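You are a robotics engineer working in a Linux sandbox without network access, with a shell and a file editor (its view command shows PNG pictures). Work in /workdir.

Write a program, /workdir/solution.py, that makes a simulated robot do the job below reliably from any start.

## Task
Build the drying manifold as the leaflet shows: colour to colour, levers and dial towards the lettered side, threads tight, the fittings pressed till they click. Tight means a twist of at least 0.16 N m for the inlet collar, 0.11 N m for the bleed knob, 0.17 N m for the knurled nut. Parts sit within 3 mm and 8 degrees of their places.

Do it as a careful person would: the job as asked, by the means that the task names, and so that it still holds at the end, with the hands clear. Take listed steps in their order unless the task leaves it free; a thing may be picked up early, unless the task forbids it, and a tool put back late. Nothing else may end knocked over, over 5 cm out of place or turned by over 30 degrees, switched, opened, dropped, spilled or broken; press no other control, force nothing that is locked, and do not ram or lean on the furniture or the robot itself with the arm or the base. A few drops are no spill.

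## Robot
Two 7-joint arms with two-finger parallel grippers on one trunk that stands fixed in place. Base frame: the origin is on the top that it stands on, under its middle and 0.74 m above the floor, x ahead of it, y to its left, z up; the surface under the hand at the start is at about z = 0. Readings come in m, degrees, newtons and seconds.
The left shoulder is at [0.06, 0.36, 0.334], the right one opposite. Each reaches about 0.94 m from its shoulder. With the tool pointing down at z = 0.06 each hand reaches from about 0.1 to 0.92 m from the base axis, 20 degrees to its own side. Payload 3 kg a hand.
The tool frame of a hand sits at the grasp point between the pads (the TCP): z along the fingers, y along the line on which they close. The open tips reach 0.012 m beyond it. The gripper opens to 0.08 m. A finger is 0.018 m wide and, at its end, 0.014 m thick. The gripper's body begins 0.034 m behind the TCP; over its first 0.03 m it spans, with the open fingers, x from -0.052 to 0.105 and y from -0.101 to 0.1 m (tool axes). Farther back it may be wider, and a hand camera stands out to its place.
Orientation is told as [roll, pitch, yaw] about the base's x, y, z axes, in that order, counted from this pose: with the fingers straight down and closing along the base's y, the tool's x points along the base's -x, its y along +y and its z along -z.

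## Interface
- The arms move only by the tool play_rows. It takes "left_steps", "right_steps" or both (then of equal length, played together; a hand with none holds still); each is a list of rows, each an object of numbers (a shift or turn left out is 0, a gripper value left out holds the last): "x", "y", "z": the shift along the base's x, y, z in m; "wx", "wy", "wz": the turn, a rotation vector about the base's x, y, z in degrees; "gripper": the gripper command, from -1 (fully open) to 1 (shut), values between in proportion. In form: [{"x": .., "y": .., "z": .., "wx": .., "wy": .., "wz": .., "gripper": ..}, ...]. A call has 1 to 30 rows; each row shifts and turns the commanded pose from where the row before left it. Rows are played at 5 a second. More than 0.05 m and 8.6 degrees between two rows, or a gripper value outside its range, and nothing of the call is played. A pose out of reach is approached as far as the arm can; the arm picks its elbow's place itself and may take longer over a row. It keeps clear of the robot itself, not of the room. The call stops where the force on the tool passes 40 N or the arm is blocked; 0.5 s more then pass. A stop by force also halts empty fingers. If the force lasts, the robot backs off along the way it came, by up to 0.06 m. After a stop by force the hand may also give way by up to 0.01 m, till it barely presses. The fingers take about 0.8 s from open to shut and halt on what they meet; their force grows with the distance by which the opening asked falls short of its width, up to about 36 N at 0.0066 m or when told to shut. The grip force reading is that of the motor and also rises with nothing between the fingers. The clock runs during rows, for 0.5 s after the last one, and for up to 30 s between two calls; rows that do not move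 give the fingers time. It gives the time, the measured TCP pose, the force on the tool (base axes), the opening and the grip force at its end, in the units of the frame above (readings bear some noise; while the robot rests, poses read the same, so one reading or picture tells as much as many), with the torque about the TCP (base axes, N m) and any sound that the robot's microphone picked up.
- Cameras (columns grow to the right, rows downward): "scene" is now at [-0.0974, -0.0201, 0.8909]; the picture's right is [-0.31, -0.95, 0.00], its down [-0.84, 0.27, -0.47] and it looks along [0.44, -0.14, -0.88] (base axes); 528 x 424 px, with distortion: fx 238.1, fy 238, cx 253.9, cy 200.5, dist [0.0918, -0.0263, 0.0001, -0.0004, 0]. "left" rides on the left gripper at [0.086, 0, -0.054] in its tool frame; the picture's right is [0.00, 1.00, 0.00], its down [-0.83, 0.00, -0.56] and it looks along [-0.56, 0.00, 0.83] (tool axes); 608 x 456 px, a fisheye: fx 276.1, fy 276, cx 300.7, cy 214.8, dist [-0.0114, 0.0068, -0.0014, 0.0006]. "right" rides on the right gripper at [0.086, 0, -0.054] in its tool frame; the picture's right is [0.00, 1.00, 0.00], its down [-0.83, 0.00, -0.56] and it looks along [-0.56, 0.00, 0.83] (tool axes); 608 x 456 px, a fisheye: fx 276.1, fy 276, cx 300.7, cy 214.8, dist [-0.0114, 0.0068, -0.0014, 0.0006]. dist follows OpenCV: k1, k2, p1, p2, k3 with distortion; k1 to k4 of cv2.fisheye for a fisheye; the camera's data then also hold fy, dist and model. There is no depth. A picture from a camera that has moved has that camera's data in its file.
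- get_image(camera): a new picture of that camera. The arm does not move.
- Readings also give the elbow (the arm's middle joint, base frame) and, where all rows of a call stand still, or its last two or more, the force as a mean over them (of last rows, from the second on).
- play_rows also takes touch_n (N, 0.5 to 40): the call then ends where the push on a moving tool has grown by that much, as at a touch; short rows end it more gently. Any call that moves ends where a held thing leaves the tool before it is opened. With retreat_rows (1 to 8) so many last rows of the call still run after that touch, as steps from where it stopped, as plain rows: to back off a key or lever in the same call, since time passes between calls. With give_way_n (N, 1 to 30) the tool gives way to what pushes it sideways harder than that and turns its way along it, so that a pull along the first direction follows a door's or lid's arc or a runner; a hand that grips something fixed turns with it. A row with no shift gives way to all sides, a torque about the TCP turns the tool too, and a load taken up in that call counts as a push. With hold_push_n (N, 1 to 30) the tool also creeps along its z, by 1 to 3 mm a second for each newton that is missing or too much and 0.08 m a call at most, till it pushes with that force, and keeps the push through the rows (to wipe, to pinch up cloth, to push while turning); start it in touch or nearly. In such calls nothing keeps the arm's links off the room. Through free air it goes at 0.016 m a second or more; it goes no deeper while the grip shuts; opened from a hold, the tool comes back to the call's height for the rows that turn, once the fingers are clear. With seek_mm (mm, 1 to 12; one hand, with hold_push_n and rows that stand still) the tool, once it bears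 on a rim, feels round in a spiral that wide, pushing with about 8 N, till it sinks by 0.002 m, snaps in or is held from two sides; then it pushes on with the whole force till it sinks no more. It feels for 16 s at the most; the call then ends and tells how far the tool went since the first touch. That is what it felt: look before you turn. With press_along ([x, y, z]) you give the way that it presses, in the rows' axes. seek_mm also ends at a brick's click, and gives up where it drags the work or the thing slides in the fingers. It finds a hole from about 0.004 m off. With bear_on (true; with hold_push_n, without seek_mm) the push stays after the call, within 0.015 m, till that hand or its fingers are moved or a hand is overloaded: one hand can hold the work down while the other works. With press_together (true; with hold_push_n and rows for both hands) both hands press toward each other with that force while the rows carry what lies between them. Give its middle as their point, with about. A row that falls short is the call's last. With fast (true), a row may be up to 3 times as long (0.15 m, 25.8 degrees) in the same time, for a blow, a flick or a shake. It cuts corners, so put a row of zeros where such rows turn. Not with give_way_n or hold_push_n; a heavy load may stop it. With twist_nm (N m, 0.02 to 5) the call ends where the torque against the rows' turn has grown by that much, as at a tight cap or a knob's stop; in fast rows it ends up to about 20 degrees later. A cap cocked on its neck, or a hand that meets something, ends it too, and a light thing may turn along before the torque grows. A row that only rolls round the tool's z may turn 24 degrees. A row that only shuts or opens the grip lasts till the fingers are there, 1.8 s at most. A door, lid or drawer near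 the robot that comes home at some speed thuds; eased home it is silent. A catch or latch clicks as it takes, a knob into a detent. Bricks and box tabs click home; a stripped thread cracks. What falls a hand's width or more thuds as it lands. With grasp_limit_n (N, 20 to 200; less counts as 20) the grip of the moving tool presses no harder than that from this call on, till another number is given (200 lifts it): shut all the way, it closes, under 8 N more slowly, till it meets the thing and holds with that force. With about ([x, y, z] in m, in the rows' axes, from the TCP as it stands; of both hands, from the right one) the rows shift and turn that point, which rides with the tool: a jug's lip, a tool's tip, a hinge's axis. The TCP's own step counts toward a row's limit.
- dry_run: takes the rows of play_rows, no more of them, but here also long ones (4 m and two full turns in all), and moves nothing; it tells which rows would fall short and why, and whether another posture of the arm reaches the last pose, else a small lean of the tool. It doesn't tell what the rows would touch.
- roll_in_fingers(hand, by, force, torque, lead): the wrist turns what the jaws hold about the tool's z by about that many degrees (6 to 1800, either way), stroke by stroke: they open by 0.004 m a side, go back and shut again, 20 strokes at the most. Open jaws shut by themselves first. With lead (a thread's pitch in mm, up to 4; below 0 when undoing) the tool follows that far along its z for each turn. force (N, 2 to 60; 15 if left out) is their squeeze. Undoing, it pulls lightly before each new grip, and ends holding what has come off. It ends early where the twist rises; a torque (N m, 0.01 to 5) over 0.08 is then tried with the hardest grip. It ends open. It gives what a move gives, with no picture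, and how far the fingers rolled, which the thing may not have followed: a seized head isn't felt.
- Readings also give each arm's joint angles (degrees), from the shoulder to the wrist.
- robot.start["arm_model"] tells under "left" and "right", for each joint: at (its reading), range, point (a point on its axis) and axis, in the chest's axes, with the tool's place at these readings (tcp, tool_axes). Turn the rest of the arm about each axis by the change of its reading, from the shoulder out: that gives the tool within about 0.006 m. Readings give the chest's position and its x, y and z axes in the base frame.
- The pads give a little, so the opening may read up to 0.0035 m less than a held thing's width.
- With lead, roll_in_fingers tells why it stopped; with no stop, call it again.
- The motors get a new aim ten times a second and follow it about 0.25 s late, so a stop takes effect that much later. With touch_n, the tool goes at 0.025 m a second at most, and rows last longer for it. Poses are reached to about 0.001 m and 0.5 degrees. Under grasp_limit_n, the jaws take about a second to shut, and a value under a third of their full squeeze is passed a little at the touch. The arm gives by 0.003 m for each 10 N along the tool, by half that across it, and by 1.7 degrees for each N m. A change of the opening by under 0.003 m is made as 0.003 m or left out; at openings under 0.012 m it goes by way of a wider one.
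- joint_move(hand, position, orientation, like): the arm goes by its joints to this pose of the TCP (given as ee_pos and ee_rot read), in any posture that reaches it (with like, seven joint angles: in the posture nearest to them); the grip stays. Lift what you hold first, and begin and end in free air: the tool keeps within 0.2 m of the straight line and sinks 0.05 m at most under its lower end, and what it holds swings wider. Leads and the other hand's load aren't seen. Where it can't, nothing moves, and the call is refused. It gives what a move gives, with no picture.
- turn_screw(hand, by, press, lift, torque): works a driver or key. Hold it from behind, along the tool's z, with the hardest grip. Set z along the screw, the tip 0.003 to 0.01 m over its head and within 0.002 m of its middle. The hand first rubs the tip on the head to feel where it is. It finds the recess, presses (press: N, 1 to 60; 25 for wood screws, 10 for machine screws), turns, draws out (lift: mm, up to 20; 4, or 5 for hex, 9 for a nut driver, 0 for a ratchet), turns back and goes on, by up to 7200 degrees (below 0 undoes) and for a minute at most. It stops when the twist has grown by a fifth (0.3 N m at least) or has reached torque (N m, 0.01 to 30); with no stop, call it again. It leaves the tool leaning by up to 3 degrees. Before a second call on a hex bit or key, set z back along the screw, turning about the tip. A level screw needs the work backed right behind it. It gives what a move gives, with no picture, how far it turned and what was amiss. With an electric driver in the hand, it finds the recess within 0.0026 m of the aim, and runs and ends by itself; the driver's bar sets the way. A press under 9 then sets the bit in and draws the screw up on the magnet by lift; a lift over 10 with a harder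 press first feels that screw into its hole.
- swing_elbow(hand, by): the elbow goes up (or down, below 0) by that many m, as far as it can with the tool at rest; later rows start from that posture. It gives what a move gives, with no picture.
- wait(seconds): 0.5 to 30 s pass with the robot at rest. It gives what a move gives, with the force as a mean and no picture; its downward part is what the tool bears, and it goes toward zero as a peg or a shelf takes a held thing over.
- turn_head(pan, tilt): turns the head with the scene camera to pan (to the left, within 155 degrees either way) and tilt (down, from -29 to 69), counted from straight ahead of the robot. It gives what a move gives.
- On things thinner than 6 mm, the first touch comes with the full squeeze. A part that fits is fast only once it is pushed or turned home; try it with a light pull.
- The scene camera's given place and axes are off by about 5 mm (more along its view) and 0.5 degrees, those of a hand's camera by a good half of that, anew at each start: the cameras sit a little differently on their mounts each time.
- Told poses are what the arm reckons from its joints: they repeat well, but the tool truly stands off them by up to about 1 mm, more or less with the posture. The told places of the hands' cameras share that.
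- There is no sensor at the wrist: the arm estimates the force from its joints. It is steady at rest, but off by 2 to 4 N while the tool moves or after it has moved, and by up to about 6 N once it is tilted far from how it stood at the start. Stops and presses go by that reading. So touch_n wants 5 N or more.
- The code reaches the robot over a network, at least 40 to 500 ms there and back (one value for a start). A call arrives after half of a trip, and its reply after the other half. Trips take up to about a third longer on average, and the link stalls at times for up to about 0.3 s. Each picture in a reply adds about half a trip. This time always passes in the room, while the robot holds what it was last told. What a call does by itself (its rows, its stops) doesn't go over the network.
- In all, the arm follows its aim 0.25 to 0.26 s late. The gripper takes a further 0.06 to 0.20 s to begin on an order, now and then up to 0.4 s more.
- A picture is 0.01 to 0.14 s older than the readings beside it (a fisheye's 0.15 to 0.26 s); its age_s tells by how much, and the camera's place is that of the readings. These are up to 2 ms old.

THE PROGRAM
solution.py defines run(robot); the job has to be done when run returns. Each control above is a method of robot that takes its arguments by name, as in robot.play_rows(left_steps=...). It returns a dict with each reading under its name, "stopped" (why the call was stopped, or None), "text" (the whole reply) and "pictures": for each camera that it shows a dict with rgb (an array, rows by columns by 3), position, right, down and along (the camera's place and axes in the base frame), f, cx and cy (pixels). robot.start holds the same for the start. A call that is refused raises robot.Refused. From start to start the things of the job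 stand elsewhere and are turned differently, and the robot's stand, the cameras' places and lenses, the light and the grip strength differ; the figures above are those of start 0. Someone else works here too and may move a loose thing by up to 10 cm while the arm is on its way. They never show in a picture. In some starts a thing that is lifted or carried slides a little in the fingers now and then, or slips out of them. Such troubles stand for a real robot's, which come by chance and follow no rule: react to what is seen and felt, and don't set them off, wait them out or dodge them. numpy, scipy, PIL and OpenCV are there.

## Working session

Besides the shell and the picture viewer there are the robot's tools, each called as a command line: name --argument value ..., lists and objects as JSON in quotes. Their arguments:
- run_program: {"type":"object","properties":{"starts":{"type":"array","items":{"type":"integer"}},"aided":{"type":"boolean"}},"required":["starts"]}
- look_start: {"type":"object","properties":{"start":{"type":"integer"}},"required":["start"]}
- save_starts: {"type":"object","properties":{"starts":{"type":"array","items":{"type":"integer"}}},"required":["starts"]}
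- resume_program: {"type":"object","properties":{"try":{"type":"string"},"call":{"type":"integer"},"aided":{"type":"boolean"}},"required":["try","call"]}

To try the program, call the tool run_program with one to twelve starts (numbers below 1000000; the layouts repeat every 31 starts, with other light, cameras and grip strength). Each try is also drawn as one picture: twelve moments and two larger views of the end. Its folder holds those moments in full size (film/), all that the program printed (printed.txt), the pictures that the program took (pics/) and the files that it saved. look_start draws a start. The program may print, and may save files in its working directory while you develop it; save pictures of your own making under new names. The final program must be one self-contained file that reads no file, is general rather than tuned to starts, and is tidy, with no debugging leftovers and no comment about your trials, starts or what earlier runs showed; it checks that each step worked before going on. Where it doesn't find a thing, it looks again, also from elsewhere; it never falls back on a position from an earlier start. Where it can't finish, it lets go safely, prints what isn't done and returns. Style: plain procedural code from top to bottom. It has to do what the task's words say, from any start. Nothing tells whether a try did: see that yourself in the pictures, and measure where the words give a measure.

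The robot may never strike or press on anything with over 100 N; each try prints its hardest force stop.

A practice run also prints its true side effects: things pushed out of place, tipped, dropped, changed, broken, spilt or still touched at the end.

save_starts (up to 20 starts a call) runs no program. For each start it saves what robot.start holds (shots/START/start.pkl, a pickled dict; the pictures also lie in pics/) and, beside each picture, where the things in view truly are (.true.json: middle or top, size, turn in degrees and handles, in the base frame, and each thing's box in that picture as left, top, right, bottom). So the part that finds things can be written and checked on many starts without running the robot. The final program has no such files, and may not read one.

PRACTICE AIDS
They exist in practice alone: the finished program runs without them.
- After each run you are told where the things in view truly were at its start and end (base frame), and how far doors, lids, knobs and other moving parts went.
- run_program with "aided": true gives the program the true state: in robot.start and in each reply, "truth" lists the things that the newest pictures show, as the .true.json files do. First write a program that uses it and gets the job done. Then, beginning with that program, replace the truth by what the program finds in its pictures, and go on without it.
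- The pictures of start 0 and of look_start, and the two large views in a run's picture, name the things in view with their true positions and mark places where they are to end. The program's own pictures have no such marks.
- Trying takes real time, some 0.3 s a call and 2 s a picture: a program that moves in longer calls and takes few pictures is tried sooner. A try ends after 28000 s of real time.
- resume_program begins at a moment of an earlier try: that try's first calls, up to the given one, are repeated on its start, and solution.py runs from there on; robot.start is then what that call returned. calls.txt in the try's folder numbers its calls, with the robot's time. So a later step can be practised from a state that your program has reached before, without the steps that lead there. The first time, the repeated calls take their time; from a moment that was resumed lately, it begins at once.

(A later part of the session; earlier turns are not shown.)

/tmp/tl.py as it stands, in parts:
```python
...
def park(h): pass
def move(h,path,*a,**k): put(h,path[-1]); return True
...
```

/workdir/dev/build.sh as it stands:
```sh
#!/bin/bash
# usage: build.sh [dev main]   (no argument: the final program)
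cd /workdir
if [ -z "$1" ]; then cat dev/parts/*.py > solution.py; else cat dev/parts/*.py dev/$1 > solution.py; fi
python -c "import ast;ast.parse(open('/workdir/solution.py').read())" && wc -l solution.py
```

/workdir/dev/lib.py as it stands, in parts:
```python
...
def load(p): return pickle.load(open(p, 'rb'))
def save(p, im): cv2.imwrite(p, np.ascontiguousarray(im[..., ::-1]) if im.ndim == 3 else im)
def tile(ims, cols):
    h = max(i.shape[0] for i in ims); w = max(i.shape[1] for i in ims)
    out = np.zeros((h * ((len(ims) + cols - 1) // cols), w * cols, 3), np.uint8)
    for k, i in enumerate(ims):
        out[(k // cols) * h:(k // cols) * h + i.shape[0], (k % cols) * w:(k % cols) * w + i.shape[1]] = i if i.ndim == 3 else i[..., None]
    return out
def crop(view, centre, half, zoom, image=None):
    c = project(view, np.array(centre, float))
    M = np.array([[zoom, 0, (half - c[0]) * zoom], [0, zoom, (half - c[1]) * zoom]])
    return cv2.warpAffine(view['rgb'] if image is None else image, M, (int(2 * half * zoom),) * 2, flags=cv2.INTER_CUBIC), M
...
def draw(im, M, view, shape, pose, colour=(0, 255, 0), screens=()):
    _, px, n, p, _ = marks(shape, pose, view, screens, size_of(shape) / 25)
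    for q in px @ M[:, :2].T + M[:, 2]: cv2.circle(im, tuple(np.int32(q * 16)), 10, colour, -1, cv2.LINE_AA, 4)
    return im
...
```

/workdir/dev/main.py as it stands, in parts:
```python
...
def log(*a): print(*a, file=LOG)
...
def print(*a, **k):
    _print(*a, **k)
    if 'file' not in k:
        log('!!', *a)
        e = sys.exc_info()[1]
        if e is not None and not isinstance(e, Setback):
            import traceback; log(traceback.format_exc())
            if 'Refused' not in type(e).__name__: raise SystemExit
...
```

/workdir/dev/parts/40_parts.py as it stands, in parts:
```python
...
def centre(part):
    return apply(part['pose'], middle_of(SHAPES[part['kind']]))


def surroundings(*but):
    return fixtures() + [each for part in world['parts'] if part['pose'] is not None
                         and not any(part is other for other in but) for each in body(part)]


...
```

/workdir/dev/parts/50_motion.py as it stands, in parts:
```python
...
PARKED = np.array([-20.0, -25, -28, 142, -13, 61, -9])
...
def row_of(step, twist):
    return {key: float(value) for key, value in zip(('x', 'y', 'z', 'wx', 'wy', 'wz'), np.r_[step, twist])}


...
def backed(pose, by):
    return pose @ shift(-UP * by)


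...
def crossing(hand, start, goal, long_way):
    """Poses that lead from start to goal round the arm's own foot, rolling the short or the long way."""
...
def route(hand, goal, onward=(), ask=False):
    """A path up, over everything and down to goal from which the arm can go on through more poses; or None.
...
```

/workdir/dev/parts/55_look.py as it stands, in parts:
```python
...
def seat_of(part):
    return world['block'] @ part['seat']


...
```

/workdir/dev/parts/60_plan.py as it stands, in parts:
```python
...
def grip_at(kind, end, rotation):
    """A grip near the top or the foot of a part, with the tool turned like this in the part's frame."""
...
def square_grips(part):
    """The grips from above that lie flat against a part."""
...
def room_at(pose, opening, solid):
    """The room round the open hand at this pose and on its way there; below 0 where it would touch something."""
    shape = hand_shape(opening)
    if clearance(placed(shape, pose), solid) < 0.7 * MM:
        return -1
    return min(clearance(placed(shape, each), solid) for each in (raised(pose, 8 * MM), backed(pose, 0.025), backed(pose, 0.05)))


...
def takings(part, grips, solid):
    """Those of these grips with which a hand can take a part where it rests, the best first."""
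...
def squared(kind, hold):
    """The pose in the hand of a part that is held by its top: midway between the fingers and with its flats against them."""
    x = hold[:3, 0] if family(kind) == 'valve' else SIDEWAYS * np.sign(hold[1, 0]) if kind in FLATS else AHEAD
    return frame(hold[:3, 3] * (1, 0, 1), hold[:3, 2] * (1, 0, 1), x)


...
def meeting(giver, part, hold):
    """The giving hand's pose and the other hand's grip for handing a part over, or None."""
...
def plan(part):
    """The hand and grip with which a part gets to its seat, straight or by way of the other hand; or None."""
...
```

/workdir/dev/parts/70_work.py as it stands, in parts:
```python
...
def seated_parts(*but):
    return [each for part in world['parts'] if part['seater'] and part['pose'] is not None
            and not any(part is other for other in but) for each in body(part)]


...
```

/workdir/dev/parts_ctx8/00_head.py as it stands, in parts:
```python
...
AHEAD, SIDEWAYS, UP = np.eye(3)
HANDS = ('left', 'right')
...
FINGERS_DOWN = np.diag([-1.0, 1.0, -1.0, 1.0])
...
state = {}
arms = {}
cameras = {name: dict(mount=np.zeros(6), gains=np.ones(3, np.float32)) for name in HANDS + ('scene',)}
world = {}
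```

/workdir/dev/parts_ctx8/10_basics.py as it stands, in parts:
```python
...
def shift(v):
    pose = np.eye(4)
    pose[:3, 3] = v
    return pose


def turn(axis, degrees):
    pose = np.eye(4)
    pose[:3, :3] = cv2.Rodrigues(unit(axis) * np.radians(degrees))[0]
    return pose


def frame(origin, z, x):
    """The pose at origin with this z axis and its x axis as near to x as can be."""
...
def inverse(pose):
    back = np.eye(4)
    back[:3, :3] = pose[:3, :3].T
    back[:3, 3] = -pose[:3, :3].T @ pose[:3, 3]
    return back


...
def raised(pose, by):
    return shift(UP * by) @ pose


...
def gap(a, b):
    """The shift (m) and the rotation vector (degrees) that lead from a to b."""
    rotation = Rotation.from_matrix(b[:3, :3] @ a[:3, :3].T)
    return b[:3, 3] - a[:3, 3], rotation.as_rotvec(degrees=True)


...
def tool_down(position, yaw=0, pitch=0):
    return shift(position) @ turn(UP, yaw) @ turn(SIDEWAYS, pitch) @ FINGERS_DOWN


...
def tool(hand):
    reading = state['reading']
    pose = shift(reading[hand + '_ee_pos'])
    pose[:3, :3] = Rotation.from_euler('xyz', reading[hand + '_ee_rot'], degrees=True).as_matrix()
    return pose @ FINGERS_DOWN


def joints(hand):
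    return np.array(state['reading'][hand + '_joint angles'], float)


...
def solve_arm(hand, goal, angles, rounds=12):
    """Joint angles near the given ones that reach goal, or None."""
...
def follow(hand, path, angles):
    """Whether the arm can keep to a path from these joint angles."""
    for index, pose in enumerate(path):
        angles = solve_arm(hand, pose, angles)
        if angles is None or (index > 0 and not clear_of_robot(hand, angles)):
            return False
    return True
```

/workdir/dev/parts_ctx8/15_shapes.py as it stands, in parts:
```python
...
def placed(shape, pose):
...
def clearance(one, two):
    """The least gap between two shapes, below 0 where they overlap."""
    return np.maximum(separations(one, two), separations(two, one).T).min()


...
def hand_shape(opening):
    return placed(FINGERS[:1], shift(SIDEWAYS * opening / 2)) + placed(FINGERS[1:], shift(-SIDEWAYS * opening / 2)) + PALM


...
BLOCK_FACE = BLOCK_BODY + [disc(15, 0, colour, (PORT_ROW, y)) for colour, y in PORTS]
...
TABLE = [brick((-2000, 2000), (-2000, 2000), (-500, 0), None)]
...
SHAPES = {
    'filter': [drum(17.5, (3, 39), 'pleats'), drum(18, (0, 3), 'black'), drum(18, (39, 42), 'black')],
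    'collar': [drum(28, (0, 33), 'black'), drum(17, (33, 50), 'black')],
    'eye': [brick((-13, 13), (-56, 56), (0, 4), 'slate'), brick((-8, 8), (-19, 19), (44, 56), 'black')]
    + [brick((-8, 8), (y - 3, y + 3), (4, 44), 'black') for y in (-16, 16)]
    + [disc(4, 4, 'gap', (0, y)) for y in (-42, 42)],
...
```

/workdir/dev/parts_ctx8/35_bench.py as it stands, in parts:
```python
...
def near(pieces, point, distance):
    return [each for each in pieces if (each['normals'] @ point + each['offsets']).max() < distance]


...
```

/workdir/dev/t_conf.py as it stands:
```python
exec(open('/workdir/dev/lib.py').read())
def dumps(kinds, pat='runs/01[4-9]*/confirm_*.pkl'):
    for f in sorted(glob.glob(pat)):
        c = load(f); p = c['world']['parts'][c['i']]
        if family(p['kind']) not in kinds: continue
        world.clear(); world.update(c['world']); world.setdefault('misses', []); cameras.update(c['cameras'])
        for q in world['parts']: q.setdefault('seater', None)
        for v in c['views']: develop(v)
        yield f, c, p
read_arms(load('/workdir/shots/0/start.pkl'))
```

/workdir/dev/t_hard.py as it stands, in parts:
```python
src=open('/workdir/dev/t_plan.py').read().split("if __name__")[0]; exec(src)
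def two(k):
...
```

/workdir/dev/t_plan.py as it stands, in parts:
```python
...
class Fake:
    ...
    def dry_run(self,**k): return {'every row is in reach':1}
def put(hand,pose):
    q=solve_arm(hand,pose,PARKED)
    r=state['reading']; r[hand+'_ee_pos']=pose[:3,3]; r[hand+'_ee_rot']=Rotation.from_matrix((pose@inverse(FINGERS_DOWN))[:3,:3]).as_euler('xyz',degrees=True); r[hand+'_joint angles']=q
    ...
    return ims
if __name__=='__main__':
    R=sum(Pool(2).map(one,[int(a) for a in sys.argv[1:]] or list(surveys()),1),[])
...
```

View /workdir/runs/026_start116/film.png

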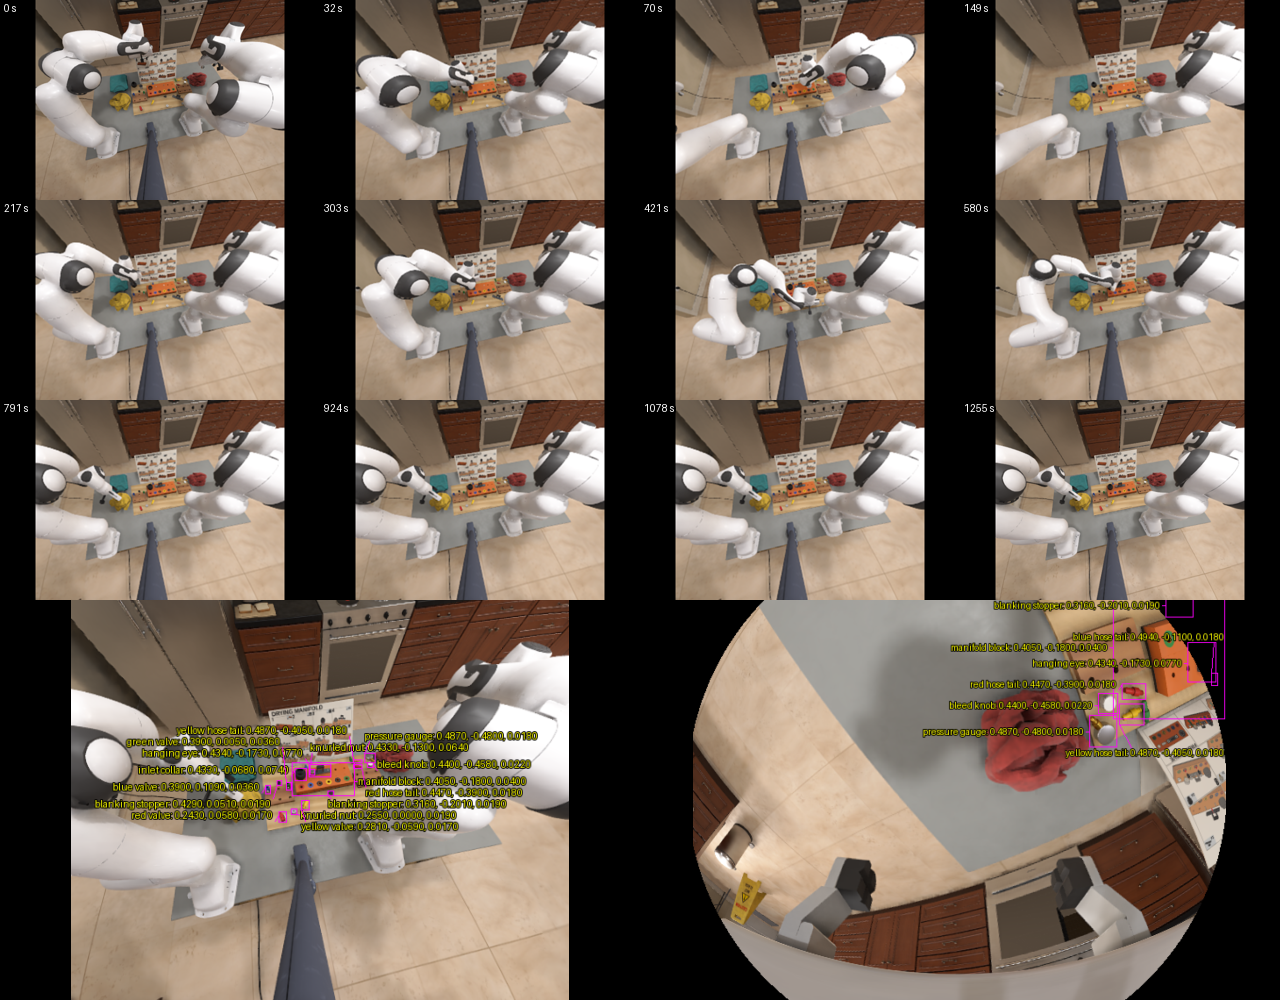

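```bash
cd /workdir && export OMP_NUM_THREADS=1 OPENBLAS_NUM_THREADS=1; cat > dev/t_ck.py <<'EOF'
exec(open('/workdir/dev/t_plan.py').read().split("if __name__")[0])
def from_ck(run, n):
    c = load(f'/workdir/runs/{run}/ck_{n}.pkl'); world.update(c['world']); cameras.update(c['cameras']); arms.update(c['arms'])
    f = sorted(glob.glob(f'/workdir/runs/{run}/confirm_*.pkl'))[0]
    state.update(reading=load(f)['reading'], robot=Fake())
    for h,s in (('left',1),('right',-1)): put(h,tool_down([0.33,0.68*s,0.33],30*s))
    return world['parts'][c['i']]
EOF
cat > /tmp/t.py <<'EOF'
exec(open('/workdir/dev/t_ck.py').read())
p=from_ck('026_start106',1056); print(p['kind'], centre(p), seat_of(p)[:3,3]*1000, plan(p))
g=grip_at(p['kind'],'top',frame(0*UP,-UP,AHEAD)); hold=inverse(g['pose'])
solid = near(surroundings(p), seat_of(p)[:3, 3], 0.25)
goal=seat_of(p)@inverse(squared(p['kind'],hold)); print(goal, room_at(goal,0.029,solid))
for h in HANDS:
    print(h, route(h,raised(goal,.06)) is not None, [route(h,raised(goal,.06),[goal@turn(UP,b)]) is not None for b in (0,10,-10)], solve_arm(h,goal,PARKED,40), arms[h]['limits'])
for h,g in itertools.islice(takings(p, filter(by_foot, square_grips(p)), surroundings(p)), 8): print(h,g['cost'],meeting(h,p,inverse(g['pose'])) is not None)
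EOF
python /tmp/t.py
```

```text
green valve [0.26 0.08 0.01] [ 363.18 -393.99   36.46] None
[[-1.    0.03  0.    0.36]
 [ 0.03  1.    0.   -0.39]
 [-0.    0.   -1.    0.08]
 [ 0.    0.    0.    1.  ]] 0.011890190234331854
left False [False, False, False] None [[-164.  -99. -164.    6. -164.  -33. -209.]
 [ 164.   99.  164.  174.  164.  179.  119.]]
right False [False, False, False] [  4.23  -1.3  -11.19 172.33  -1.88   8.9   -3.33] [[-164.  -99. -164.    6. -164.  -33. -209.]
 [ 164.   99.  164.  174.  164.  179.  119.]]
right 9.549190961497952e-06 False
left 9.549190961497952e-06 False
```

```bash
cd /workdir && cat > dev/exp_body.py <<'EOF'
def go(k, P, robot):
    import re
    def dry(h, path):
        rows = [row_of(*gap(a, b)) for a, b in zip([tool(h)] + path, path)]
        r = robot.r.dry_run(**{h + '_steps': rows[:30]})
        return 'OK' if 'every row is in reach' in r else re.sub(r'\(1 is at the shoulder\)|hand would fall short|the arm would meet|of the arm', '', r['text'].split('\n')[0])[:170]
    if k == 6:
        nut = [p for p in P if p['kind'] == 'nut' and centre(p)[0] < 0.16][0]; c = centre(nut); solid = near(surroundings(nut), c, 0.3) + TABLE
        for h in HANDS:
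            for lean in (30, 45, 60, 70):
                for az in range(-120, 121, 30):
                    for flip in (0, 180):
                        g = shift(c * (1, 1, 0) + UP * 0.015) @ turn(UP, az) @ turn(SIDEWAYS, lean) @ FINGERS_DOWN @ turn(UP, flip)
                        room = clearance(placed(hand_shape(0.035), g), solid)
                        if room < -0.003: continue
                        path = crossing(h, tool(h), raised(backed(g, 0.15), 0.05), False) + [backed(g, 0.05), g]
                        log(h, lean, az, flip, f'room {room * 1000:.0f} model', route(h, backed(g, 0.05), [g]) is not None, dry(h, path))
    else:
        h = 'right'
        for z in (0.14, 0.08):
            move(h, [tool_down([0.42, -0.394, 0.2], 0)]); move(h, [tool_down([0.42, -0.394, 0.14], 0)])
            for x in (0.38, 0.37, 0.36, 0.35, 0.34, 0.32, 0.3, 0.28):
                g = tool_down([x, -0.394, z if x < 0.37 else 0.14], 0); d = dry(h, [g]); m = follow(h, [g], joints(h))
                ok = move(h, [g]); log(z, x, ok, 'model', m, d, joints(h), tool(h)[:3, 3] * 1000)
            move(h, [raised(tool(h), 0.06)])
            park(h)
go(k, P, robot)
EOF
dev/build.sh exp1.py
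```

```text
1871 solution.py
```

run_program --starts '[6,9]'

```text
start 6: the program ran to its end; ended at 12 s after 14 calls; force stops 0; side effects: none; picture: runs/028_start6/film.png
truly, at the start (base frame, m): manifold block middle [0.405, -0.28, 0.04], turned -90.0 degrees; pleated filter middle [0.587, 0.009, 0.021], turned 100.0 degrees; hanging eye middle [0.266, -0.346, 0.037], turned 173.0 degrees; inlet collar middle [0.473, 0.005, 0.034], turned -90.0 degrees; knurled nut middle [0.241, -0.503, 0.019], turned -15.0 degrees; knurled nut middle [0.144, -0.435, 0.01], turned 110.0 degrees; bleed knob middle [0.338, -0.574, 0.026], turned -90.0 degrees; pressure gauge middle [0.498, -0.489, 0.018], turned 95.0 degrees; blanking stopper middle [0.235, 0.003, 0.019], turned 114.0 degrees; blanking stopper middle [0.545, -0.044, 0.01], turned 50.0 degrees; red valve middle [0.261, -0.052, 0.017], turned 43.0 degrees; blue valve middle [0.465, -0.092, 0.017], turned -72.0 degrees; yellow valve middle [0.271, -0.253, 0.017], turned -71.0 degrees; green valve middle [0.389, -0.094, 0.036], turned -90.0 degrees; red hose tail middle [0.393, -0.574, 0.035], turned -90.0 degrees; blue hose tail middle [0.338, -0.47, 0.035], turned -90.0 degrees
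truly, at the end (base frame, m): manifold block middle [0.405, -0.28, 0.04], turned -90.0 degrees; pleated filter middle [0.587, 0.009, 0.021], turned 100.0 degrees; hanging eye middle [0.266, -0.346, 0.037], turned 173.0 degrees; inlet collar middle [0.473, 0.005, 0.034], turned -90.0 degrees; knurled nut middle [0.241, -0.503, 0.019], turned -15.0 degrees; knurled nut middle [0.144, -0.435, 0.01], turned 110.0 degrees; bleed knob middle [0.338, -0.574, 0.026], turned -90.0 degrees; pressure gauge middle [0.498, -0.489, 0.018], turned 95.0 degrees; blanking stopper middle [0.235, 0.003, 0.019], turned 114.0 degrees; blanking stopper middle [0.545, -0.044, 0.01], turned 50.0 degrees; red valve middle [0.261, -0.052, 0.017], turned 43.0 degrees; blue valve middle [0.465, -0.092, 0.017], turned -72.0 degrees; yellow valve middle [0.271, -0.253, 0.017], turned -71.0 degrees; green valve middle [0.389, -0.094, 0.036], turned -90.0 degrees; red hose tail middle [0.393, -0.574, 0.035], turned -90.0 degrees; blue hose tail middle [0.338, -0.47, 0.035], turned -90.0 degrees

start 9: the program ran to its end; ended at 64 s after 66 calls; force stops 0; side effects: none; picture: runs/028_start9/film.png
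truly, at the start (base frame, m): manifold block middle [0.405, -0.18, 0.04], turned -90.0 degrees; pleated filter middle [0.478, 0.025, 0.03], turned -90.0 degrees; hanging eye middle [0.27, -0.16, 0.037], turned 58.0 degrees; inlet collar middle [0.473, 0.105, 0.034], turned -90.0 degrees; knurled nut middle [0.223, -0.257, 0.019], turned -29.0 degrees; knurled nut middle [0.141, -0.196, 0.01], turned -178.0 degrees; bleed knob middle [0.484, -0.457, 0.022], turned -163.0 degrees; pressure gauge middle [0.393, -0.422, 0.045], turned -90.0 degrees; blanking stopper middle [0.214, 0.067, 0.019], turned 35.0 degrees; blanking stopper middle [0.393, 0.058, 0.026], turned -90.0 degrees; red valve middle [0.277, -0.08, 0.017], turned -24.0 degrees; blue valve middle [0.389, 0.11, 0.036], turned -90.0 degrees; yellow valve middle [0.229, 0.154, 0.008], turned 92.0 degrees; green valve middle [0.506, -0.123, 0.017], turned 86.0 degrees; red hose tail middle [0.445, -0.437, 0.017], turned -174.0 degrees; blue hose tail middle [0.441, -0.369, 0.017], turned -149.0 degrees
truly, at the end (base frame, m): manifold block middle [0.405, -0.18, 0.04], turned -90.0 degrees; pleated filter middle [0.478, 0.025, 0.03], turned -90.0 degrees; hanging eye middle [0.27, -0.16, 0.037], turned 58.0 degrees; inlet collar middle [0.473, 0.105, 0.034], turned -90.0 degrees; knurled nut middle [0.223, -0.257, 0.019], turned -29.0 degrees; knurled nut middle [0.141, -0.196, 0.01], turned -178.0 degrees; bleed knob middle [0.484, -0.457, 0.022], turned -163.0 degrees; pressure gauge middle [0.393, -0.422, 0.045], turned -90.0 degrees; blanking stopper middle [0.214, 0.067, 0.019], turned 35.0 degrees; blanking stopper middle [0.393, 0.058, 0.026], turned -90.0 degrees; red valve middle [0.277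, -0.08, 0.017], turned -24.0 degrees; blue valve middle [0.389, 0.11, 0.036], turned -90.0 degrees; yellow valve middle [0.229, 0.154, 0.008], turned 92.0 degrees; green valve middle [0.506, -0.123, 0.017], turned 86.0 degrees; red hose tail middle [0.445, -0.437, 0.017], turned -174.0 degrees; blue hose tail middle [0.441, -0.369, 0.017], turned -149.0 degrees
```

```bash
cd /workdir && cat runs/028_start9/log.txt | grep -v "#\|dry_run" | cut -c1-250; cat runs/028_start6/log.txt | cut -c1-250 | head -70
```

```text
layout 9
0.14 0.38 True model True OK [ -7.5 -15.    1.8 170.3   1.2  24.6  -6.8] [ 380.  -393.9  139.3]
0.14 0.37 True model True OK [ -7.6 -17.1   1.6 172.    1.2  24.9  -7.1] [ 369.9 -394.6  140.7]
0.14 0.36 True model False OK [ -7.5 -18.8   1.4 173.8   1.2  24.9  -7.6] [ 360.  -393.8  139.7]
0.14 0.35 True model False OK [-62.4 -44.8  73.4 169.8  64.2  48.9 -49.1] [ 350.5 -394.2  139.9]
0.14 0.34 True model True OK [-59.5 -46.   71.8 171.9  65.1  49.  -49.3] [ 340.  -394.4  139.7]
0.14 0.32 True model False OK [-60.5 -62.7  77.6 173.8  74.5  64.2 -53.6] [ 322.1 -393.6  140.5]
0.14 0.3 False model False right : row 1 (row 1: joint 4 at its end ; short by 0.022 m and 0.0 degrees; another posture  reaches the last pose) [-60.5 -62.7  77.6 173.8  74.5  64.2 -53.6] [ 322.1 -393.6  140.4]
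0.14 0.28 False model False right : row 1 (row 1: joint 4 at its end ; short by 0.042 m and 0.0 degrees; another posture  reaches the last pose) [-60.5 -62.7  77.6 173.8  74.5  64.2 -53.6] [ 322.1 -393.6  140.4]
0.08 0.38 True model True OK [  1.1 -15.2  -8.6 170.   -5.3  25.3  -2.2] [ 380.4 -393.5  140.4]
0.08 0.37 True model True OK [  0.7 -16.9  -8.7 171.8  -5.9  25.1  -2.6] [ 370.2 -393.7  139.6]
0.08 0.36 True model False OK [  2.6  -2.2  -9.9 172.9  -2.2   9.4  -5. ] [ 359.4 -394.5   79.9]
0.08 0.35 True model False OK [-81.1 -18.4  92.7 169.2  62.7  20.9 -49.2] [ 349.9 -394.    79.9]
0.08 0.34 True model True OK [-77.2 -17.7  89.8 170.9  64.4  19.6 -50.7] [ 340.3 -393.7   79.9]
0.08 0.32 True model False OK [-69.4 -19.1  83.7 173.8  67.   20.8 -51.5] [ 320.4 -394.3   80.7]
0.08 0.3 False model False right : row 1 (row 1: joint 4 at its end ; short by 0.008 m and 0.0 degrees; another posture  reaches the last pose) [-68.7 -50.   93.8 173.7  88.6  49.9 -60.3] [ 307.7 -394.    79.9]
0.08 0.28 False model False right : row 1 (row 1: joint 4 at its end ; short by 0.027 m and 0.0 degrees; another posture  reaches the last pose) [-68.2 -53.6  94.7 173.8  90.   53.4 -60.4] [ 306.7 -393.7   79.7]
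cpu 1
== end call 50 t 64 real 22
layout 6
left 30 -90 0 room -0 model False left : row 10, 11, 12, 13, 14, 15, 16 (row 10:  the other arm; short by 0.015 m and 2.0 degrees; no clear posture reaches the last pose from here)
left 30 -90 180 room -0 model False left : row 10, 11, 12, 13, 14, 15, 16 (row 10:  the robot's body; short by 0.019 m and 1.0 degrees; no clear posture reaches the last pose from here)
left 30 0 180 room -1 model False left : row 8, 9, 10, 11, 12, 13, 14, 15 (row 8:  the robot's body; short by 0.018 m and 2.0 degrees; no clear posture reaches the last pose from here)
left 45 -90 0 room 0 model False left : row 11, 12, 13, 14, 15, 16, 17 (row 11:  the other arm; short by 0.056 m and 6.0 degrees; no clear posture reaches the last pose from here)
left 45 0 0 room 0 model False left : row 13, 14, 15 (row 13: the arm is stretched; short by 0.065 m and 3.0 degrees; no clear posture reaches the last pose from here)
right 30 -90 0 room -0 model False right : row 6, 7 (row 6: joint 2, 4 at its end ; short by 0.068 m and 0.0 degrees; no clear posture reaches the last pose from here)
right 30 -90 180 room -0 model False right : row 8, 9 (row 8: joint 4, 7 at its end ; short by 0.085 m and 0.0 degrees; no clear posture reaches the last pose from here)
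right 30 0 180 room -1 model False right : row 9, 10 (row 9:  the robot's body; short by 0.08 m and 0.0 degrees; no clear posture reaches the last pose from here)
right 45 -90 0 room 0 model False right : row 7 (row 7:  the robot's body; short by 0.039 m and 0.0 degrees; no clear posture reaches the last pose from here; it does with the tool turned by [30.0, 0.0, 0
right 45 0 0 room 0 model False right : row 7 (row 7:  the robot's body; short by 0.04 m and 0.0 degrees; no clear posture reaches the last pose from here; it does with the tool turned by [0.0, 30.0, 0.
cpu 1
== end call 4 t 10 real 9
```

```bash
cd /workdir && f(){ echo "### $1 $2"; python dev/lg.py 026_start$1 | grep -v "joint_move\|dry)" | grep -B$3 -A$4 -m$5 "$2" | cut -c1-190; }; f 117 "does not face" 7 9 1; f 123 "does not face" 6 1 1; f 119 "no hand can" 12 6 1; f 114 "stopped on the way" 5 2 1; f 109 "other hand did not" 4 1 1; f 110 "other hand did not" 4 1 1;  for s in 110 111 112; do grep -B2 "!!.*out of reach" runs/026_start$s/log.txt | cut -c1-200; done
```

```text
### 117 does not face
 regain red valve askew -6.3 clicked True
 inspect pic153 0.28 rise 1.4 at [361.6 -57.6 61.1] tilt 0 err [-0.4 -0.6 1.1] tt 2 yaw 173 true 178.0
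 take red valve left top w20 o29 cost 0.0 lean 0
 taken pic154 w19.1
 #1272 l hp4, give_way_n: 4 p[366.8 -58.2 88.3] f[0.2, 0.8, 3.7] w19.1
 release rise 1.4
 inspect pic155 0.32 rise -1.2 at [364.5 -57.8 58.5] tilt 0 err [2.5 0.2 -1.5] tt 2 yaw -175 true -176.0
!! red valve: it does not face the lettered side
 inspect pic157 0.44 rise 0.7 at [362.5 -58.6 60.4] tilt 0 err [0.5 -0.6 0.4] tt 2 yaw -177 true -176.0
 inspect pic159 0.27 rise 2.3 at [360.3 -104.9 62.1] tilt 0 err [-0.7 0.1 2.1] tt 1 yaw 173 true 178.0
== mount 10 blue valve call 1294 t 2638 real 2719
 regain blue valve askew -6.8 clicked True
 inspect pic161 0.27 rise 3.2 at [360.3 -105.1 63.] tilt 0 err [-0.7 -0.1 3.] tt 1 yaw 175 true 178.0
 take blue valve left top w20 o29 cost 0.0 lean 0
 taken pic162 w18.9
 #1312 l hp4, give_way_n: 4 p[364.6 -107.4 90.8] f[1.1, 1.3, 2.5] w18.9
 release rise 3.3
### 123 does not face
 #1244 r hp7 p[367. -100.6 86.8] f[-2.3, -4.1, 6.6] w19.6
 entered rise 8.6
 #1245 r hp26, give_way_n: 4 heard: snap p[367.2 -101.1 76.9] f[-2.8, -1.6, 24.6] w19.6
 #1246 r hp4, give_way_n: 4 p[367.2 -101.3 77.] f[3.3, 2.5, 2.6] w19.6
 release rise -1.2
 inspect pic146 0.26 rise 5.1 at [365.3 -100.6 65.5] tilt 0 err [2.3 2.4 5.5] tt 0 yaw -177 true -176.0
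!! blue valve: it does not face the lettered side
== mount 10 blue valve call 1253 t 2538 real 2575
### 119 no hand can
 #1208 r hp7 p[369.8 -106.6 122.] f[0.2, -0.5, 6.9] w10.4
 #1210 r hp7 p[369.6 -108.3 117.2] f[1.4, 1.0, 1.9] w10.4
 #1211 r hp7 p[369.2 -107.9 112.1] f[0.2, -0.1, 3.2] w10.4
 #1212 r hp7 p[369.3 -107.6 111.9] f[-0.3, -0.1, 6.6] w10.4
 entered rise 1.3
 #1213 r hp26, give_way_n: 4 heard: snap p[370.8 -107. 110.5] f[-1.9, -0.1, 25.1] w10.4
 #1214 r hp4, give_way_n: 4 p[369.3 -107.6 110.4] f[2.5, 1.9, 6.6] w10.4
 release rise -0.2
 inspect pic144 0.53 rise -1.1 at [368.5 -107.6 92.5] tilt 0 err [-1.5 -0.6 -1.5] tt 1
== mount 15 yellow tail call 1217 t 2655 real 2694
 confirm yellow tail pic146 n2 0.81 at [435.2 -479.3 17.4] tilt 90
== free 15 yellow tail call 1224 t 2674 real 2703
!! yellow tail: no hand can get at it
== mount 15 yellow tail call 1228 t 2686 real 2709
 confirm yellow tail pic148 n2 0.77 at [435.3 -479.2 17.4] tilt 90
== free 15 yellow tail call 1234 t 2701 real 2717
!! yellow tail: no hand can get at it
== mount 15 yellow tail call 1239 t 2714 real 2723
 confirm yellow tail pic150 n2 0.77 at [435.3 -479.6 17.4] tilt 90
### 114 stopped on the way
 #1244 r hp7 p[373.1 92.5 123.8] f[-1.5, 1.4, 7.1] w10.2
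 #1246 r hp7 p[372.9 96.2 124.] f[0.4, -1.3, 6.1] w10.2
 #1248 r hp7 p[369.9 93.9 123.7] f[1.6, -0.9, 5.2] w10.2
 #1250 r hp7 p[374.6 94. 123.7] f[-0.7, -1.2, 7.3] w10.2
 #1251 r hp8, seek6 the right: [-0.0051, -0.0015, 0.0005] p[369.4 92.5 124.4] f[4.2, -2.4, 9.2] w10.6
!! red tail: stopped on the way
 put down red tail w10.6
 #1261 r row 3: touch p[260.6 34.9 48.4] f[0.6, -0.6, 1.0] w10.6
### 109 other hand did not
 confirm blue tail pic139 n2 0.66 at [257.3 -2. 16.8] tilt 90 err [-0.7 1. -0.2] tt 90
 take blue tail left foot w17 o31 cost 0.0 lean 0
 taken pic140 w15.7
 regard after pic142 0.38 at [379.6 -8.7 225.3] tilt 48 err [-0.4 3.3 -1.7] tt 45
!! blue tail: the other hand did not close on it
 put down blue tail w15.7
### 110 other hand did not
 confirm red tail pic160 n2 0.65 at [250.2 3.6 17.4] tilt 90 err [0.2 -1.4 -0.6] tt 90
 take red tail right foot w17 o31 cost 0.0 lean 0
 taken pic161 w15.8
 regard after pic163 0.40 at [380.5 8. 223.6] tilt 52 err [0.5 -4. -1.4] tt 45
!! red tail: the other hand did not close on it
 put down red tail w15.8
 take red valve left any w50 o64 cost 4.4 lean 15
   dry_run: left hand would fall short: row 4, 5, 6 (row 4: the arm would meet the other arm; short by 0.002 m and 10.0 degrees; another posture of the arm reache
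!! red valve: out of reach
  regard after pic147 0.34 at [379.3  11.  222.6] tilt 52
  handed w10.5
!! yellow tail: out of reach
  regard after pic133 0.43 at [381.3  -9.9 226.1] tilt 50 err [0.3 0.1 0.1] true tilt 44
  handed w10.5
!! red tail: out of reach
```

```bash
cd /workdir && export OMP_NUM_THREADS=1 OPENBLAS_NUM_THREADS=1; cat dev/t_reg.py | head -40; python dev/lg.py 026_start114 -b | grep -v "joint_move\|dry)" | grep -B36 -A32 "stopped on the way" | cut -c1-150
```

```text
exec(open('/workdir/dev/t_conf.py').read())
t0=time.time();n=0
for f,c,p in dumps(sys.argv[1].split(','),sys.argv[2]):
    n_=NAMES.get(p['kind'],p['kind'].replace('tail','hose tail')); ts=[t for t in c['truth'] if t['name']==n_]
    if not ts or 'start4/' in f: continue
    spot=centre(p); t=min(ts,key=lambda t:length(spot-t['centre']))
    if length(spot-t['centre'])>0.025: continue
    SURE=0; confirm(p,c['views']); n+=1
    if p['pose'] is None: print(f[5:],p['kind'],'none'); continue
    e=(centre(p)-t['centre'])*1000; tilt=angle_between(p['pose'][:3,2],UP)
    if length(e[:2])>2.5 or abs(tilt-t['tilt'])>10 or p['score']<0.48: print(f[5:],p['kind'],f"{p['score']:.2f}",e,round(tilt),t['tilt'])
print(n,time.time()-t0)
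 block [408.9 -26.2] -0.1 [([0.405, -0.026, 0.04], -90.0)]
 regard before at [367.1 94.8 127.8] tilt 0 err [0.1 -0.2 -0.2] tt 1
 regard after pic136 0.27 at [367.1 94.8 127.7] tilt 0 err [0.1 -0.2 -0.3] tt 1
 #1193 r row 5: touch p[372.1 94. 124.4] f[0.8, 0.1, 1.0] w10.2
 #1194 r hp7 p[372.1 94.4 124.3] f[1.0, -1.4, 7.4] w10.2
 #1196 r hp7 p[372.1 93.5 124.4] f[0.2, 1.4, 7.3] w10.2
 #1198 r hp7 p[372.9 94.5 124.4] f[-0.4, -1.6, 8.5] w10.2
 #1200 r hp7 p[371.1 94.2 124.6] f[2.2, -1.2, 7.1] w10.2
 #1202 r hp7 p[372.6 93.9 124.4] f[0.1, 0.4, 5.1] w10.2
 #1204 r hp7 p[372.2 95.9 124.4] f[-0.2, -2.2, 8.0] w10.2
 #1206 r hp7 p[371.3 93.2 124.4] f[-1.4, 0.5, 5.4] w10.2
 #1208 r hp7 p[373.9 94.9 124.3] f[-2.2, -1.3, 6.1] w10.2
 #1210 r hp7 p[370. 95. 124.4] f[1.6, -2.3, 6.4] w10.2
 #1212 r hp7 p[372.6 93.4 124.3] f[-0.7, 0.3, 6.8] w10.2
 #1214 r hp7 p[373. 95.3 124.4] f[-0.6, -1.3, 5.4] w10.2
 #1216 r hp7 p[370.4 94. 124.5] f[-0.3, -0.8, 6.9] w10.2
 #1218 r hp7 p[374.4 93.5 124.3] f[-2.5, -1.3, 7.8] w10.2
 #1219 r hp8, seek4 the right: [0.0, 0.0003, -0.0006] p[374.1 93.7 123.7] f[1.1, 1.1, 8.7] w10.2
 block [408.8 -26.1] -0.2 [([0.405, -0.026, 0.04], -90.0)]
 regard before at [370.8 92.8 128.1] tilt 0 err [-0.2 -0.2 -0.9] tt 3
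 regard after pic137 0.20 at [370.9 92.8 128.3] tilt 0 err [-0.1 -0.2 -0.7] tt 3
 #1225 r row 6: touch p[371.9 94.7 123.7] f[-1.2, 0.6, 1.9] w10.2
 #1226 r hp7 p[372. 94.6 123.6] f[-1.7, 0.5, 7.7] w10.2
 #1228 r hp7 p[371.9 93.7 123.9] f[-1.8, 1.8, 6.1] w10.2
 #1230 r hp7 p[372.6 95.2 123.7] f[-1.9, -0.2, 6.4] w10.2
 #1232 r hp7 p[370.7 94.9 123.5] f[-0.5, -1.0, 5.5] w10.2
 #1234 r hp7 p[373.3 93.2 123.8] f[-1.7, -1.6, 8.4] w10.2
 #1236 r hp7 p[371.8 96.3 123.9] f[-0.9, -2.1, 8.7] w10.2
 #1238 r hp7 p[370.5 93.5 123.8] f[-0.9, 1.7, 8.0] w10.2
 #1240 r hp7 p[374. 94.4 123.7] f[-2.2, -0.2, 6.6] w10.2
 #1242 r hp7 p[369.9 96. 123.9] f[-0.1, 0.7, 4.7] w10.2
 #1244 r hp7 p[373.1 92.5 123.8] f[-1.5, 1.4, 7.1] w10.2
 #1246 r hp7 p[372.9 96.2 124.] f[0.4, -1.3, 6.1] w10.2
 #1248 r hp7 p[369.9 93.9 123.7] f[1.6, -0.9, 5.2] w10.2
 #1250 r hp7 p[374.6 94. 123.7] f[-0.7, -1.2, 7.3] w10.2
 #1251 r hp8, seek6 the right: [-0.0051, -0.0015, 0.0005] p[369.4 92.5 124.4] f[4.2, -2.4, 9.2] w10.6
!! red tail: stopped on the way
 put down red tail w10.6
 #1261 r row 3: touch p[260.6 34.9 48.4] f[0.6, -0.6, 1.0] w10.6
 release rise -63.1
== mount 13 red tail call 1266 t 2876 real 2730
 confirm red tail pic139 n2 0.56 at [224.1 33.8 17.4] tilt 90 err [2.1 -0.2 -0.6] tt 90
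 take red tail right foot w17 o31 cost 0.0 lean 0
 taken pic140 w15.7
 regard before at [379.3 12. 224.] tilt 45 err [0.3 -0. 0.] tt 45
 regard after pic142 0.43 at [379.3 9.5 223.4] tilt 51 err [0.3 -2.5 -0.6] tt 45
 handed w10.2
 block [405.6 -25.7] -0.2 [([0.405, -0.026, 0.04], -90.0)]
 regard before at [370.9 94.2 128.4] tilt 0 err [-0.1 0.2 -1.6] tt 1
 regard after pic143 0.35 at [371. 94.1 128.5] tilt 0 err [-0. 0.1 -1.5] tt 1
 #1303 l row 6: touch p[369.3 94.1 123.] f[0.2, 0.5, -0.6] w10.2
 #1304 l hp7 p[368.7 94.2 111.6] f[-0.4, 1.7, 3.2] w10.2
 #1305 l hp7 p[368.8 94.1 111.5] f[-1.1, 2.2, 6.1] w10.2
 entered rise -0.0
 #1306 l hp26, give_way_n: 4 heard: snap p[369.7 94. 109.9] f[-2.2, 3.3, 25.9] w10.2
 #1307 l hp4, give_way_n: 4 p[369.1 94.3 110.2] f[2.0, 1.1, 5.2] w10.2
 release rise -1.3
 block [405.6 -25.7] -0.1 [([0.405, -0.026, 0.04], -90.0)]
 inspect pic144 0.46 rise -0.3 at [367.8 94.4 93.9] tilt 0 err [-0.2 -0.6 -0.1] tt 2
== mount 14 blue tail call 1310 t 2976 real 2797
 confirm blue tail pic146 n2 0.67 at [506.6 -261.5 17.4] tilt 90 err [0.6 -0.5 -0.6] tt 90
== free 14 blue tail call 1318 t 3000 real 2807
 take blue tail right top w12 o26 cost 0.0 lean 0
 taken pic147 w9.9
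 put down blue tail w9.9
 release rise -54.0
 confirm blue tail pic149 n2 0.68 at [258.6 -36.3 17.4] tilt 90 err [-0.4 -0.3 -0.6] tt 90
 take blue tail left foot w17 o31 cost 0.0 lean 0
 taken pic150 w15.7
```

```bash
cd /workdir && export OMP_NUM_THREADS=1 OPENBLAS_NUM_THREADS=1; cat dev/t_conf.py | head -30; cat dev/parts/30_fit.py; sed -n 86,100p dev/parts/15_shapes.py
```

```text
exec(open('/workdir/dev/lib.py').read())
def dumps(kinds, pat='runs/01[4-9]*/confirm_*.pkl'):
    for f in sorted(glob.glob(pat)):
        c = load(f); p = c['world']['parts'][c['i']]
        if family(p['kind']) not in kinds: continue
        world.clear(); world.update(c['world']); world.setdefault('misses', []); cameras.update(c['cameras'])
        for q in world['parts']: q.setdefault('seater', None)
        for v in c['views']: develop(v)
        yield f, c, p
read_arms(load('/workdir/shots/0/start.pkl'))


# ---------------------------------------------------------------- fitting shapes to pictures

def outline(shape, eye, spacing):
    """Points along the edges of a shape that show from eye, with their outward directions and their paints."""
    facing = frame(eye, middle_of(shape) - eye, (0.31, 0.53, 0.79))[:3, :3]
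    points, along, owners = [], [], []
    for index, each in enumerate(shape):
        corners = each['corners']
        seen = (corners - eye) @ facing
        flat = seen[:, :2] * (seen[0, 2] / seen[:, 2:])
        loop = cv2.convexHull(np.float32(flat / MM), returnPoints=False)[:, 0]
        onward = np.roll(loop, -1)
        sides = length(flat[onward] - flat[loop])
        run = np.cumsum(sides)
        count = max(12, int(run[-1] / spacing))
        at = (np.arange(count) + 0.5) * run[-1] / count
        side = np.searchsorted(run, at)
        along.append((corners[onward] - corners[loop])[side])
        points.append(corners[onward[side]] - along[-1] * ((run[side] - at) / sides[side])[:, None])
        owners += [index] * count
    points = np.vstack(points)
    outward = unit(cross(np.vstack(along), points - eye))
    both = np.vstack([points - 0.4 * MM * outward, points + 0.9 * MM * outward])
    inside, outside = cast(shape, eye, both - eye)[0].reshape(2, -1)
    paints = np.array([each['paint'] for each in shape] + [''])
    keep = (inside == owners) & (paints[inside] != paints[outside])
    return points[keep], outward[keep], paints[inside[keep]]


def solve(residual, give, drift):
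    """The step that makes residual small, with outliers set aside; give and drift hold it near its origin."""
    first = residual(np.zeros(len(give)))
    slopes = np.stack([(residual(step * 1e-3) - first) / 1e-3 for step in np.diag(give)], axis=1)
    step = np.zeros(len(give))
    for scale in (4, 2, 1, 0.7, 0.7, 0.7):
        weighted = slopes.T / (1 + ((first + slopes @ step) / scale) ** 2)
        step = -np.linalg.solve(weighted @ slopes + 4 * np.eye(len(give)), weighted @ first + 4 * drift / give)
    return step * give


def nudge(step):
    """The pose change for three shifts (m) and three turns (degrees)."""
    return shift(step[:3]) @ turn(step[3:6], length(step[3:6]))


def marks(shape, pose, view, screens, spacing):
    """A shape's edge points in a view: in its own frame, as pixels, their normals, their paints, and the share hidden."""
    points, outward, paints = outline(shape, apply(inverse(pose), view['pose'][:3, 3]), spacing)
    paints[(paints == 'steel') & (abs(pose[2, 2]) < 0.5)] = 'face'
    keep = in_sight(view, apply(pose, points + MM * outward), screens)
    pixels, beside = project(view, apply(pose, np.stack([points[keep], (points + 0.1 * MM * outward)[keep]])))
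    return points[keep], pixels, unit(beside - pixels), paints[keep], (~keep).sum()


def edge_strength(view, paint, pixels, normals, margin):
    """How much these pixels look like the border of something of this paint, from 0 up."""
    inner, outer = pixels - margin * normals, pixels + margin * normals
    step = sample(view['tones'], outer) - sample(view['tones'], inner)
    kind = PAINTS[paint][5]
    strength = np.maximum(step.sum(axis=-1) / 1.73, 0) if kind == 'darker' else length(step)
    strength = strength * sample(painted(view, paint), inner - normals) / 255
    if kind == 'colour':
        strength = strength * (1 - sample(painted(view, paint), outer + normals) / 300)
    return strength


def edges(shape, pose, view, screens, reach):
    """The shape's edge points with the pixels where the view shows them, their normals and their weights."""
    points, pixels, normals, paints, _ = marks(shape, pose, view, screens, size_of(shape) / 30)
    offsets = np.arange(-reach, reach + 0.1, 0.5)
    weights = np.zeros(len(points))
    for paint in set(paints):
        own = paints == paint
        across = normals[own][:, None]
        strength = edge_strength(view, paint, pixels[own][:, None] + offsets[:, None] * across, across, 1)
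        best = (strength * (1 - 0.5 * (offsets / reach) ** 2)).argmax(axis=1)
        near = strength * (abs(offsets - offsets[best][:, None]) < 1.6)
        peak = np.maximum(near - 0.6 * near.max(axis=1, keepdims=True), 0)
        pixels[own] += across[:, 0] * (peak @ offsets / (peak.sum(axis=1) + 1e-9))[:, None]
        weights[own] = np.clip(near.max(axis=1) / 0.25 - 0.15, 0, 1) * min(1, PAINTS[paint][4])
    return points, pixels, normals, weights


def misfit(view, pose, found):
    points, pixels, normals, weights = found
    return ((project(view, apply(pose, points)) - pixels) * normals).sum(axis=1) * weights


def refine(shape, pose, views, screens, give, reaches=(6, 4, 3, 2), axes=np.eye(4)):
    """The pose moved so that the shape's edges meet those in the views.

    give tells how far it may go along and round each of the axes, in m and degrees."""
    about = shift(apply(pose, middle_of(shape)) - axes[:3, 3]) @ axes
    moved, drift = lambda step: about @ nudge(step) @ inverse(about) @ pose, np.zeros(6)
    for reach in reaches:
        found = [edges(shape, moved(drift), view, screens, reach) for view in views]
        drift = drift + solve(lambda step: np.concatenate(
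            [misfit(view, moved(drift + step), each) for view, each in zip(views, found)]), np.array(give), drift)
    return moved(drift)


def likeness(shape, pose, views, screens, shifts=np.zeros((1, 3)), slack=0.0):
    """How well the views show the shape at this pose, from 0 to 1, for each of the shifts."""
    middle = apply(pose, middle_of(shape))
    agreed, asked = np.zeros(len(shifts)), 12.0
    for view in views:
        _, pixels, normals, paints, hidden = marks(shape, pose, view, screens, size_of(shape) / 14)
        agreed, asked = agreed + 0.15 * hidden, asked + 0.5 * hidden
        slide = project(view, middle + shifts) - project(view, middle)
        margin = 1.5 + slack * view['f'] / length(middle - view['pose'][:3, 3])
        for paint in set(paints):
            own = paints == paint
            spots = pixels[own] + slide[:, None]
            along = normals[own] @ [[0, 1], [-1, 0]] * margin
            clutter = length(sample(view['tones'], spots + along) - sample(view['tones'], spots - along))
            strength = edge_strength(view, paint, spots, normals[own], margin) - 0.6 * clutter
            agreed += PAINTS[paint][4] * np.clip(strength / 0.3, 0, 1).sum(axis=1)
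            asked += PAINTS[paint][4] * own.sum()
    return agreed / asked


def search(shape, poses, views, screens, span, step):
    """For each pose the best of its shifts on a level grid, with its likeness; the best first."""
    line = np.arange(-span, span + step / 2, step)
    shifts = np.array([(x, y, 0) for x in line for y in line])
    results = []
    for pose in poses:
        scores = likeness(shape, pose, views, screens, shifts, step / 2)
        results.append((scores.max(), shift(shifts[scores.argmax()]) @ pose))
    return sorted(results, key=lambda result: -result[0])
PORTS = [('red', 120), ('blue', 72), ('black', 24), ('yellow', -24), ('black', -72), ('green', -120)]
PORT_ROW, BACK_ROW = -38, 28
BORE, STUDS, GAUGE_HOLE, KNOB_HOLE = 112, (50, -34), -78, -124
BLOCK_TOP, BOARD_TOP, RACK_FLOOR = 49 * MM, 9 * MM, 12 * MM
LIKE_ENOUGH, SURE = 0.3, 0.4

BLOCK_BODY = [brick((-64, 64), (-150, 150), (-40, -0.1), 'orange')]
BLOCK_FACE = BLOCK_BODY + [disc(15, 0, colour, (PORT_ROW, y)) for colour, y in PORTS]
BLOCK = BLOCK_FACE + [drum(23.5, (0, 8), 'black', (BACK_ROW, BORE))] + [
    drum(2.4, (0, 21), 'mirror', (BACK_ROW, y)) for y in STUDS]
BOARD = [brick((-169, 169), (-317, 317), (-9, 0), 'wood'),
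         brick((-47, 55), (166, 310), (0, 16), 'rack'), brick((-40, 55), (-314, -170), (0, 16), 'rack')]
TABLE = [brick((-2000, 2000), (-2000, 2000), (-500, 0), None)]
LEAFLET = [piece([(x, y, z) for y in (-213, 213) for x, z in ((171, -9), (326, 262), (335, 262), (335, -9))], None)]
ARM_FOOT = [drum(62, (0, 400), None), piece([(x, y * side, z) for side in (1, -1) for x, y, z in (
```

```bash
cd /workdir && export OMP_NUM_THREADS=1 OPENBLAS_NUM_THREADS=1; cat > /tmp/t.py <<'EOF'
exec(open('/workdir/dev/t_conf.py').read())
ims=[]
for pat in ('runs/026_start114/regard_136.pkl','runs/026_start114/regard_143.pkl'):
  for f,c,p in dumps(['tail'],pat):
    state['reading']=c['reading']; v=c['views'][0]
    im,M=crop(v,seat_of(p)[:3,3]+(0.02,-0.03,0),150,2.2)
    sc=seated_parts()+placed(SHAPES[p['kind']],tool(p['hand'])@p['hold'])
    draw(im,M,v,BLOCK_FACE,world['block'],(0,255,0),sc)
    for q in world['parts']:
        if q['mounted']: draw(im,M,v,SHAPES[q['kind']],q['pose'],(255,0,255),seated_parts(q))
    ims.append(im)
save('/tmp/a.png',tile(ims,2))
EOF
python /tmp/t.py
```

```text
(no output)
```

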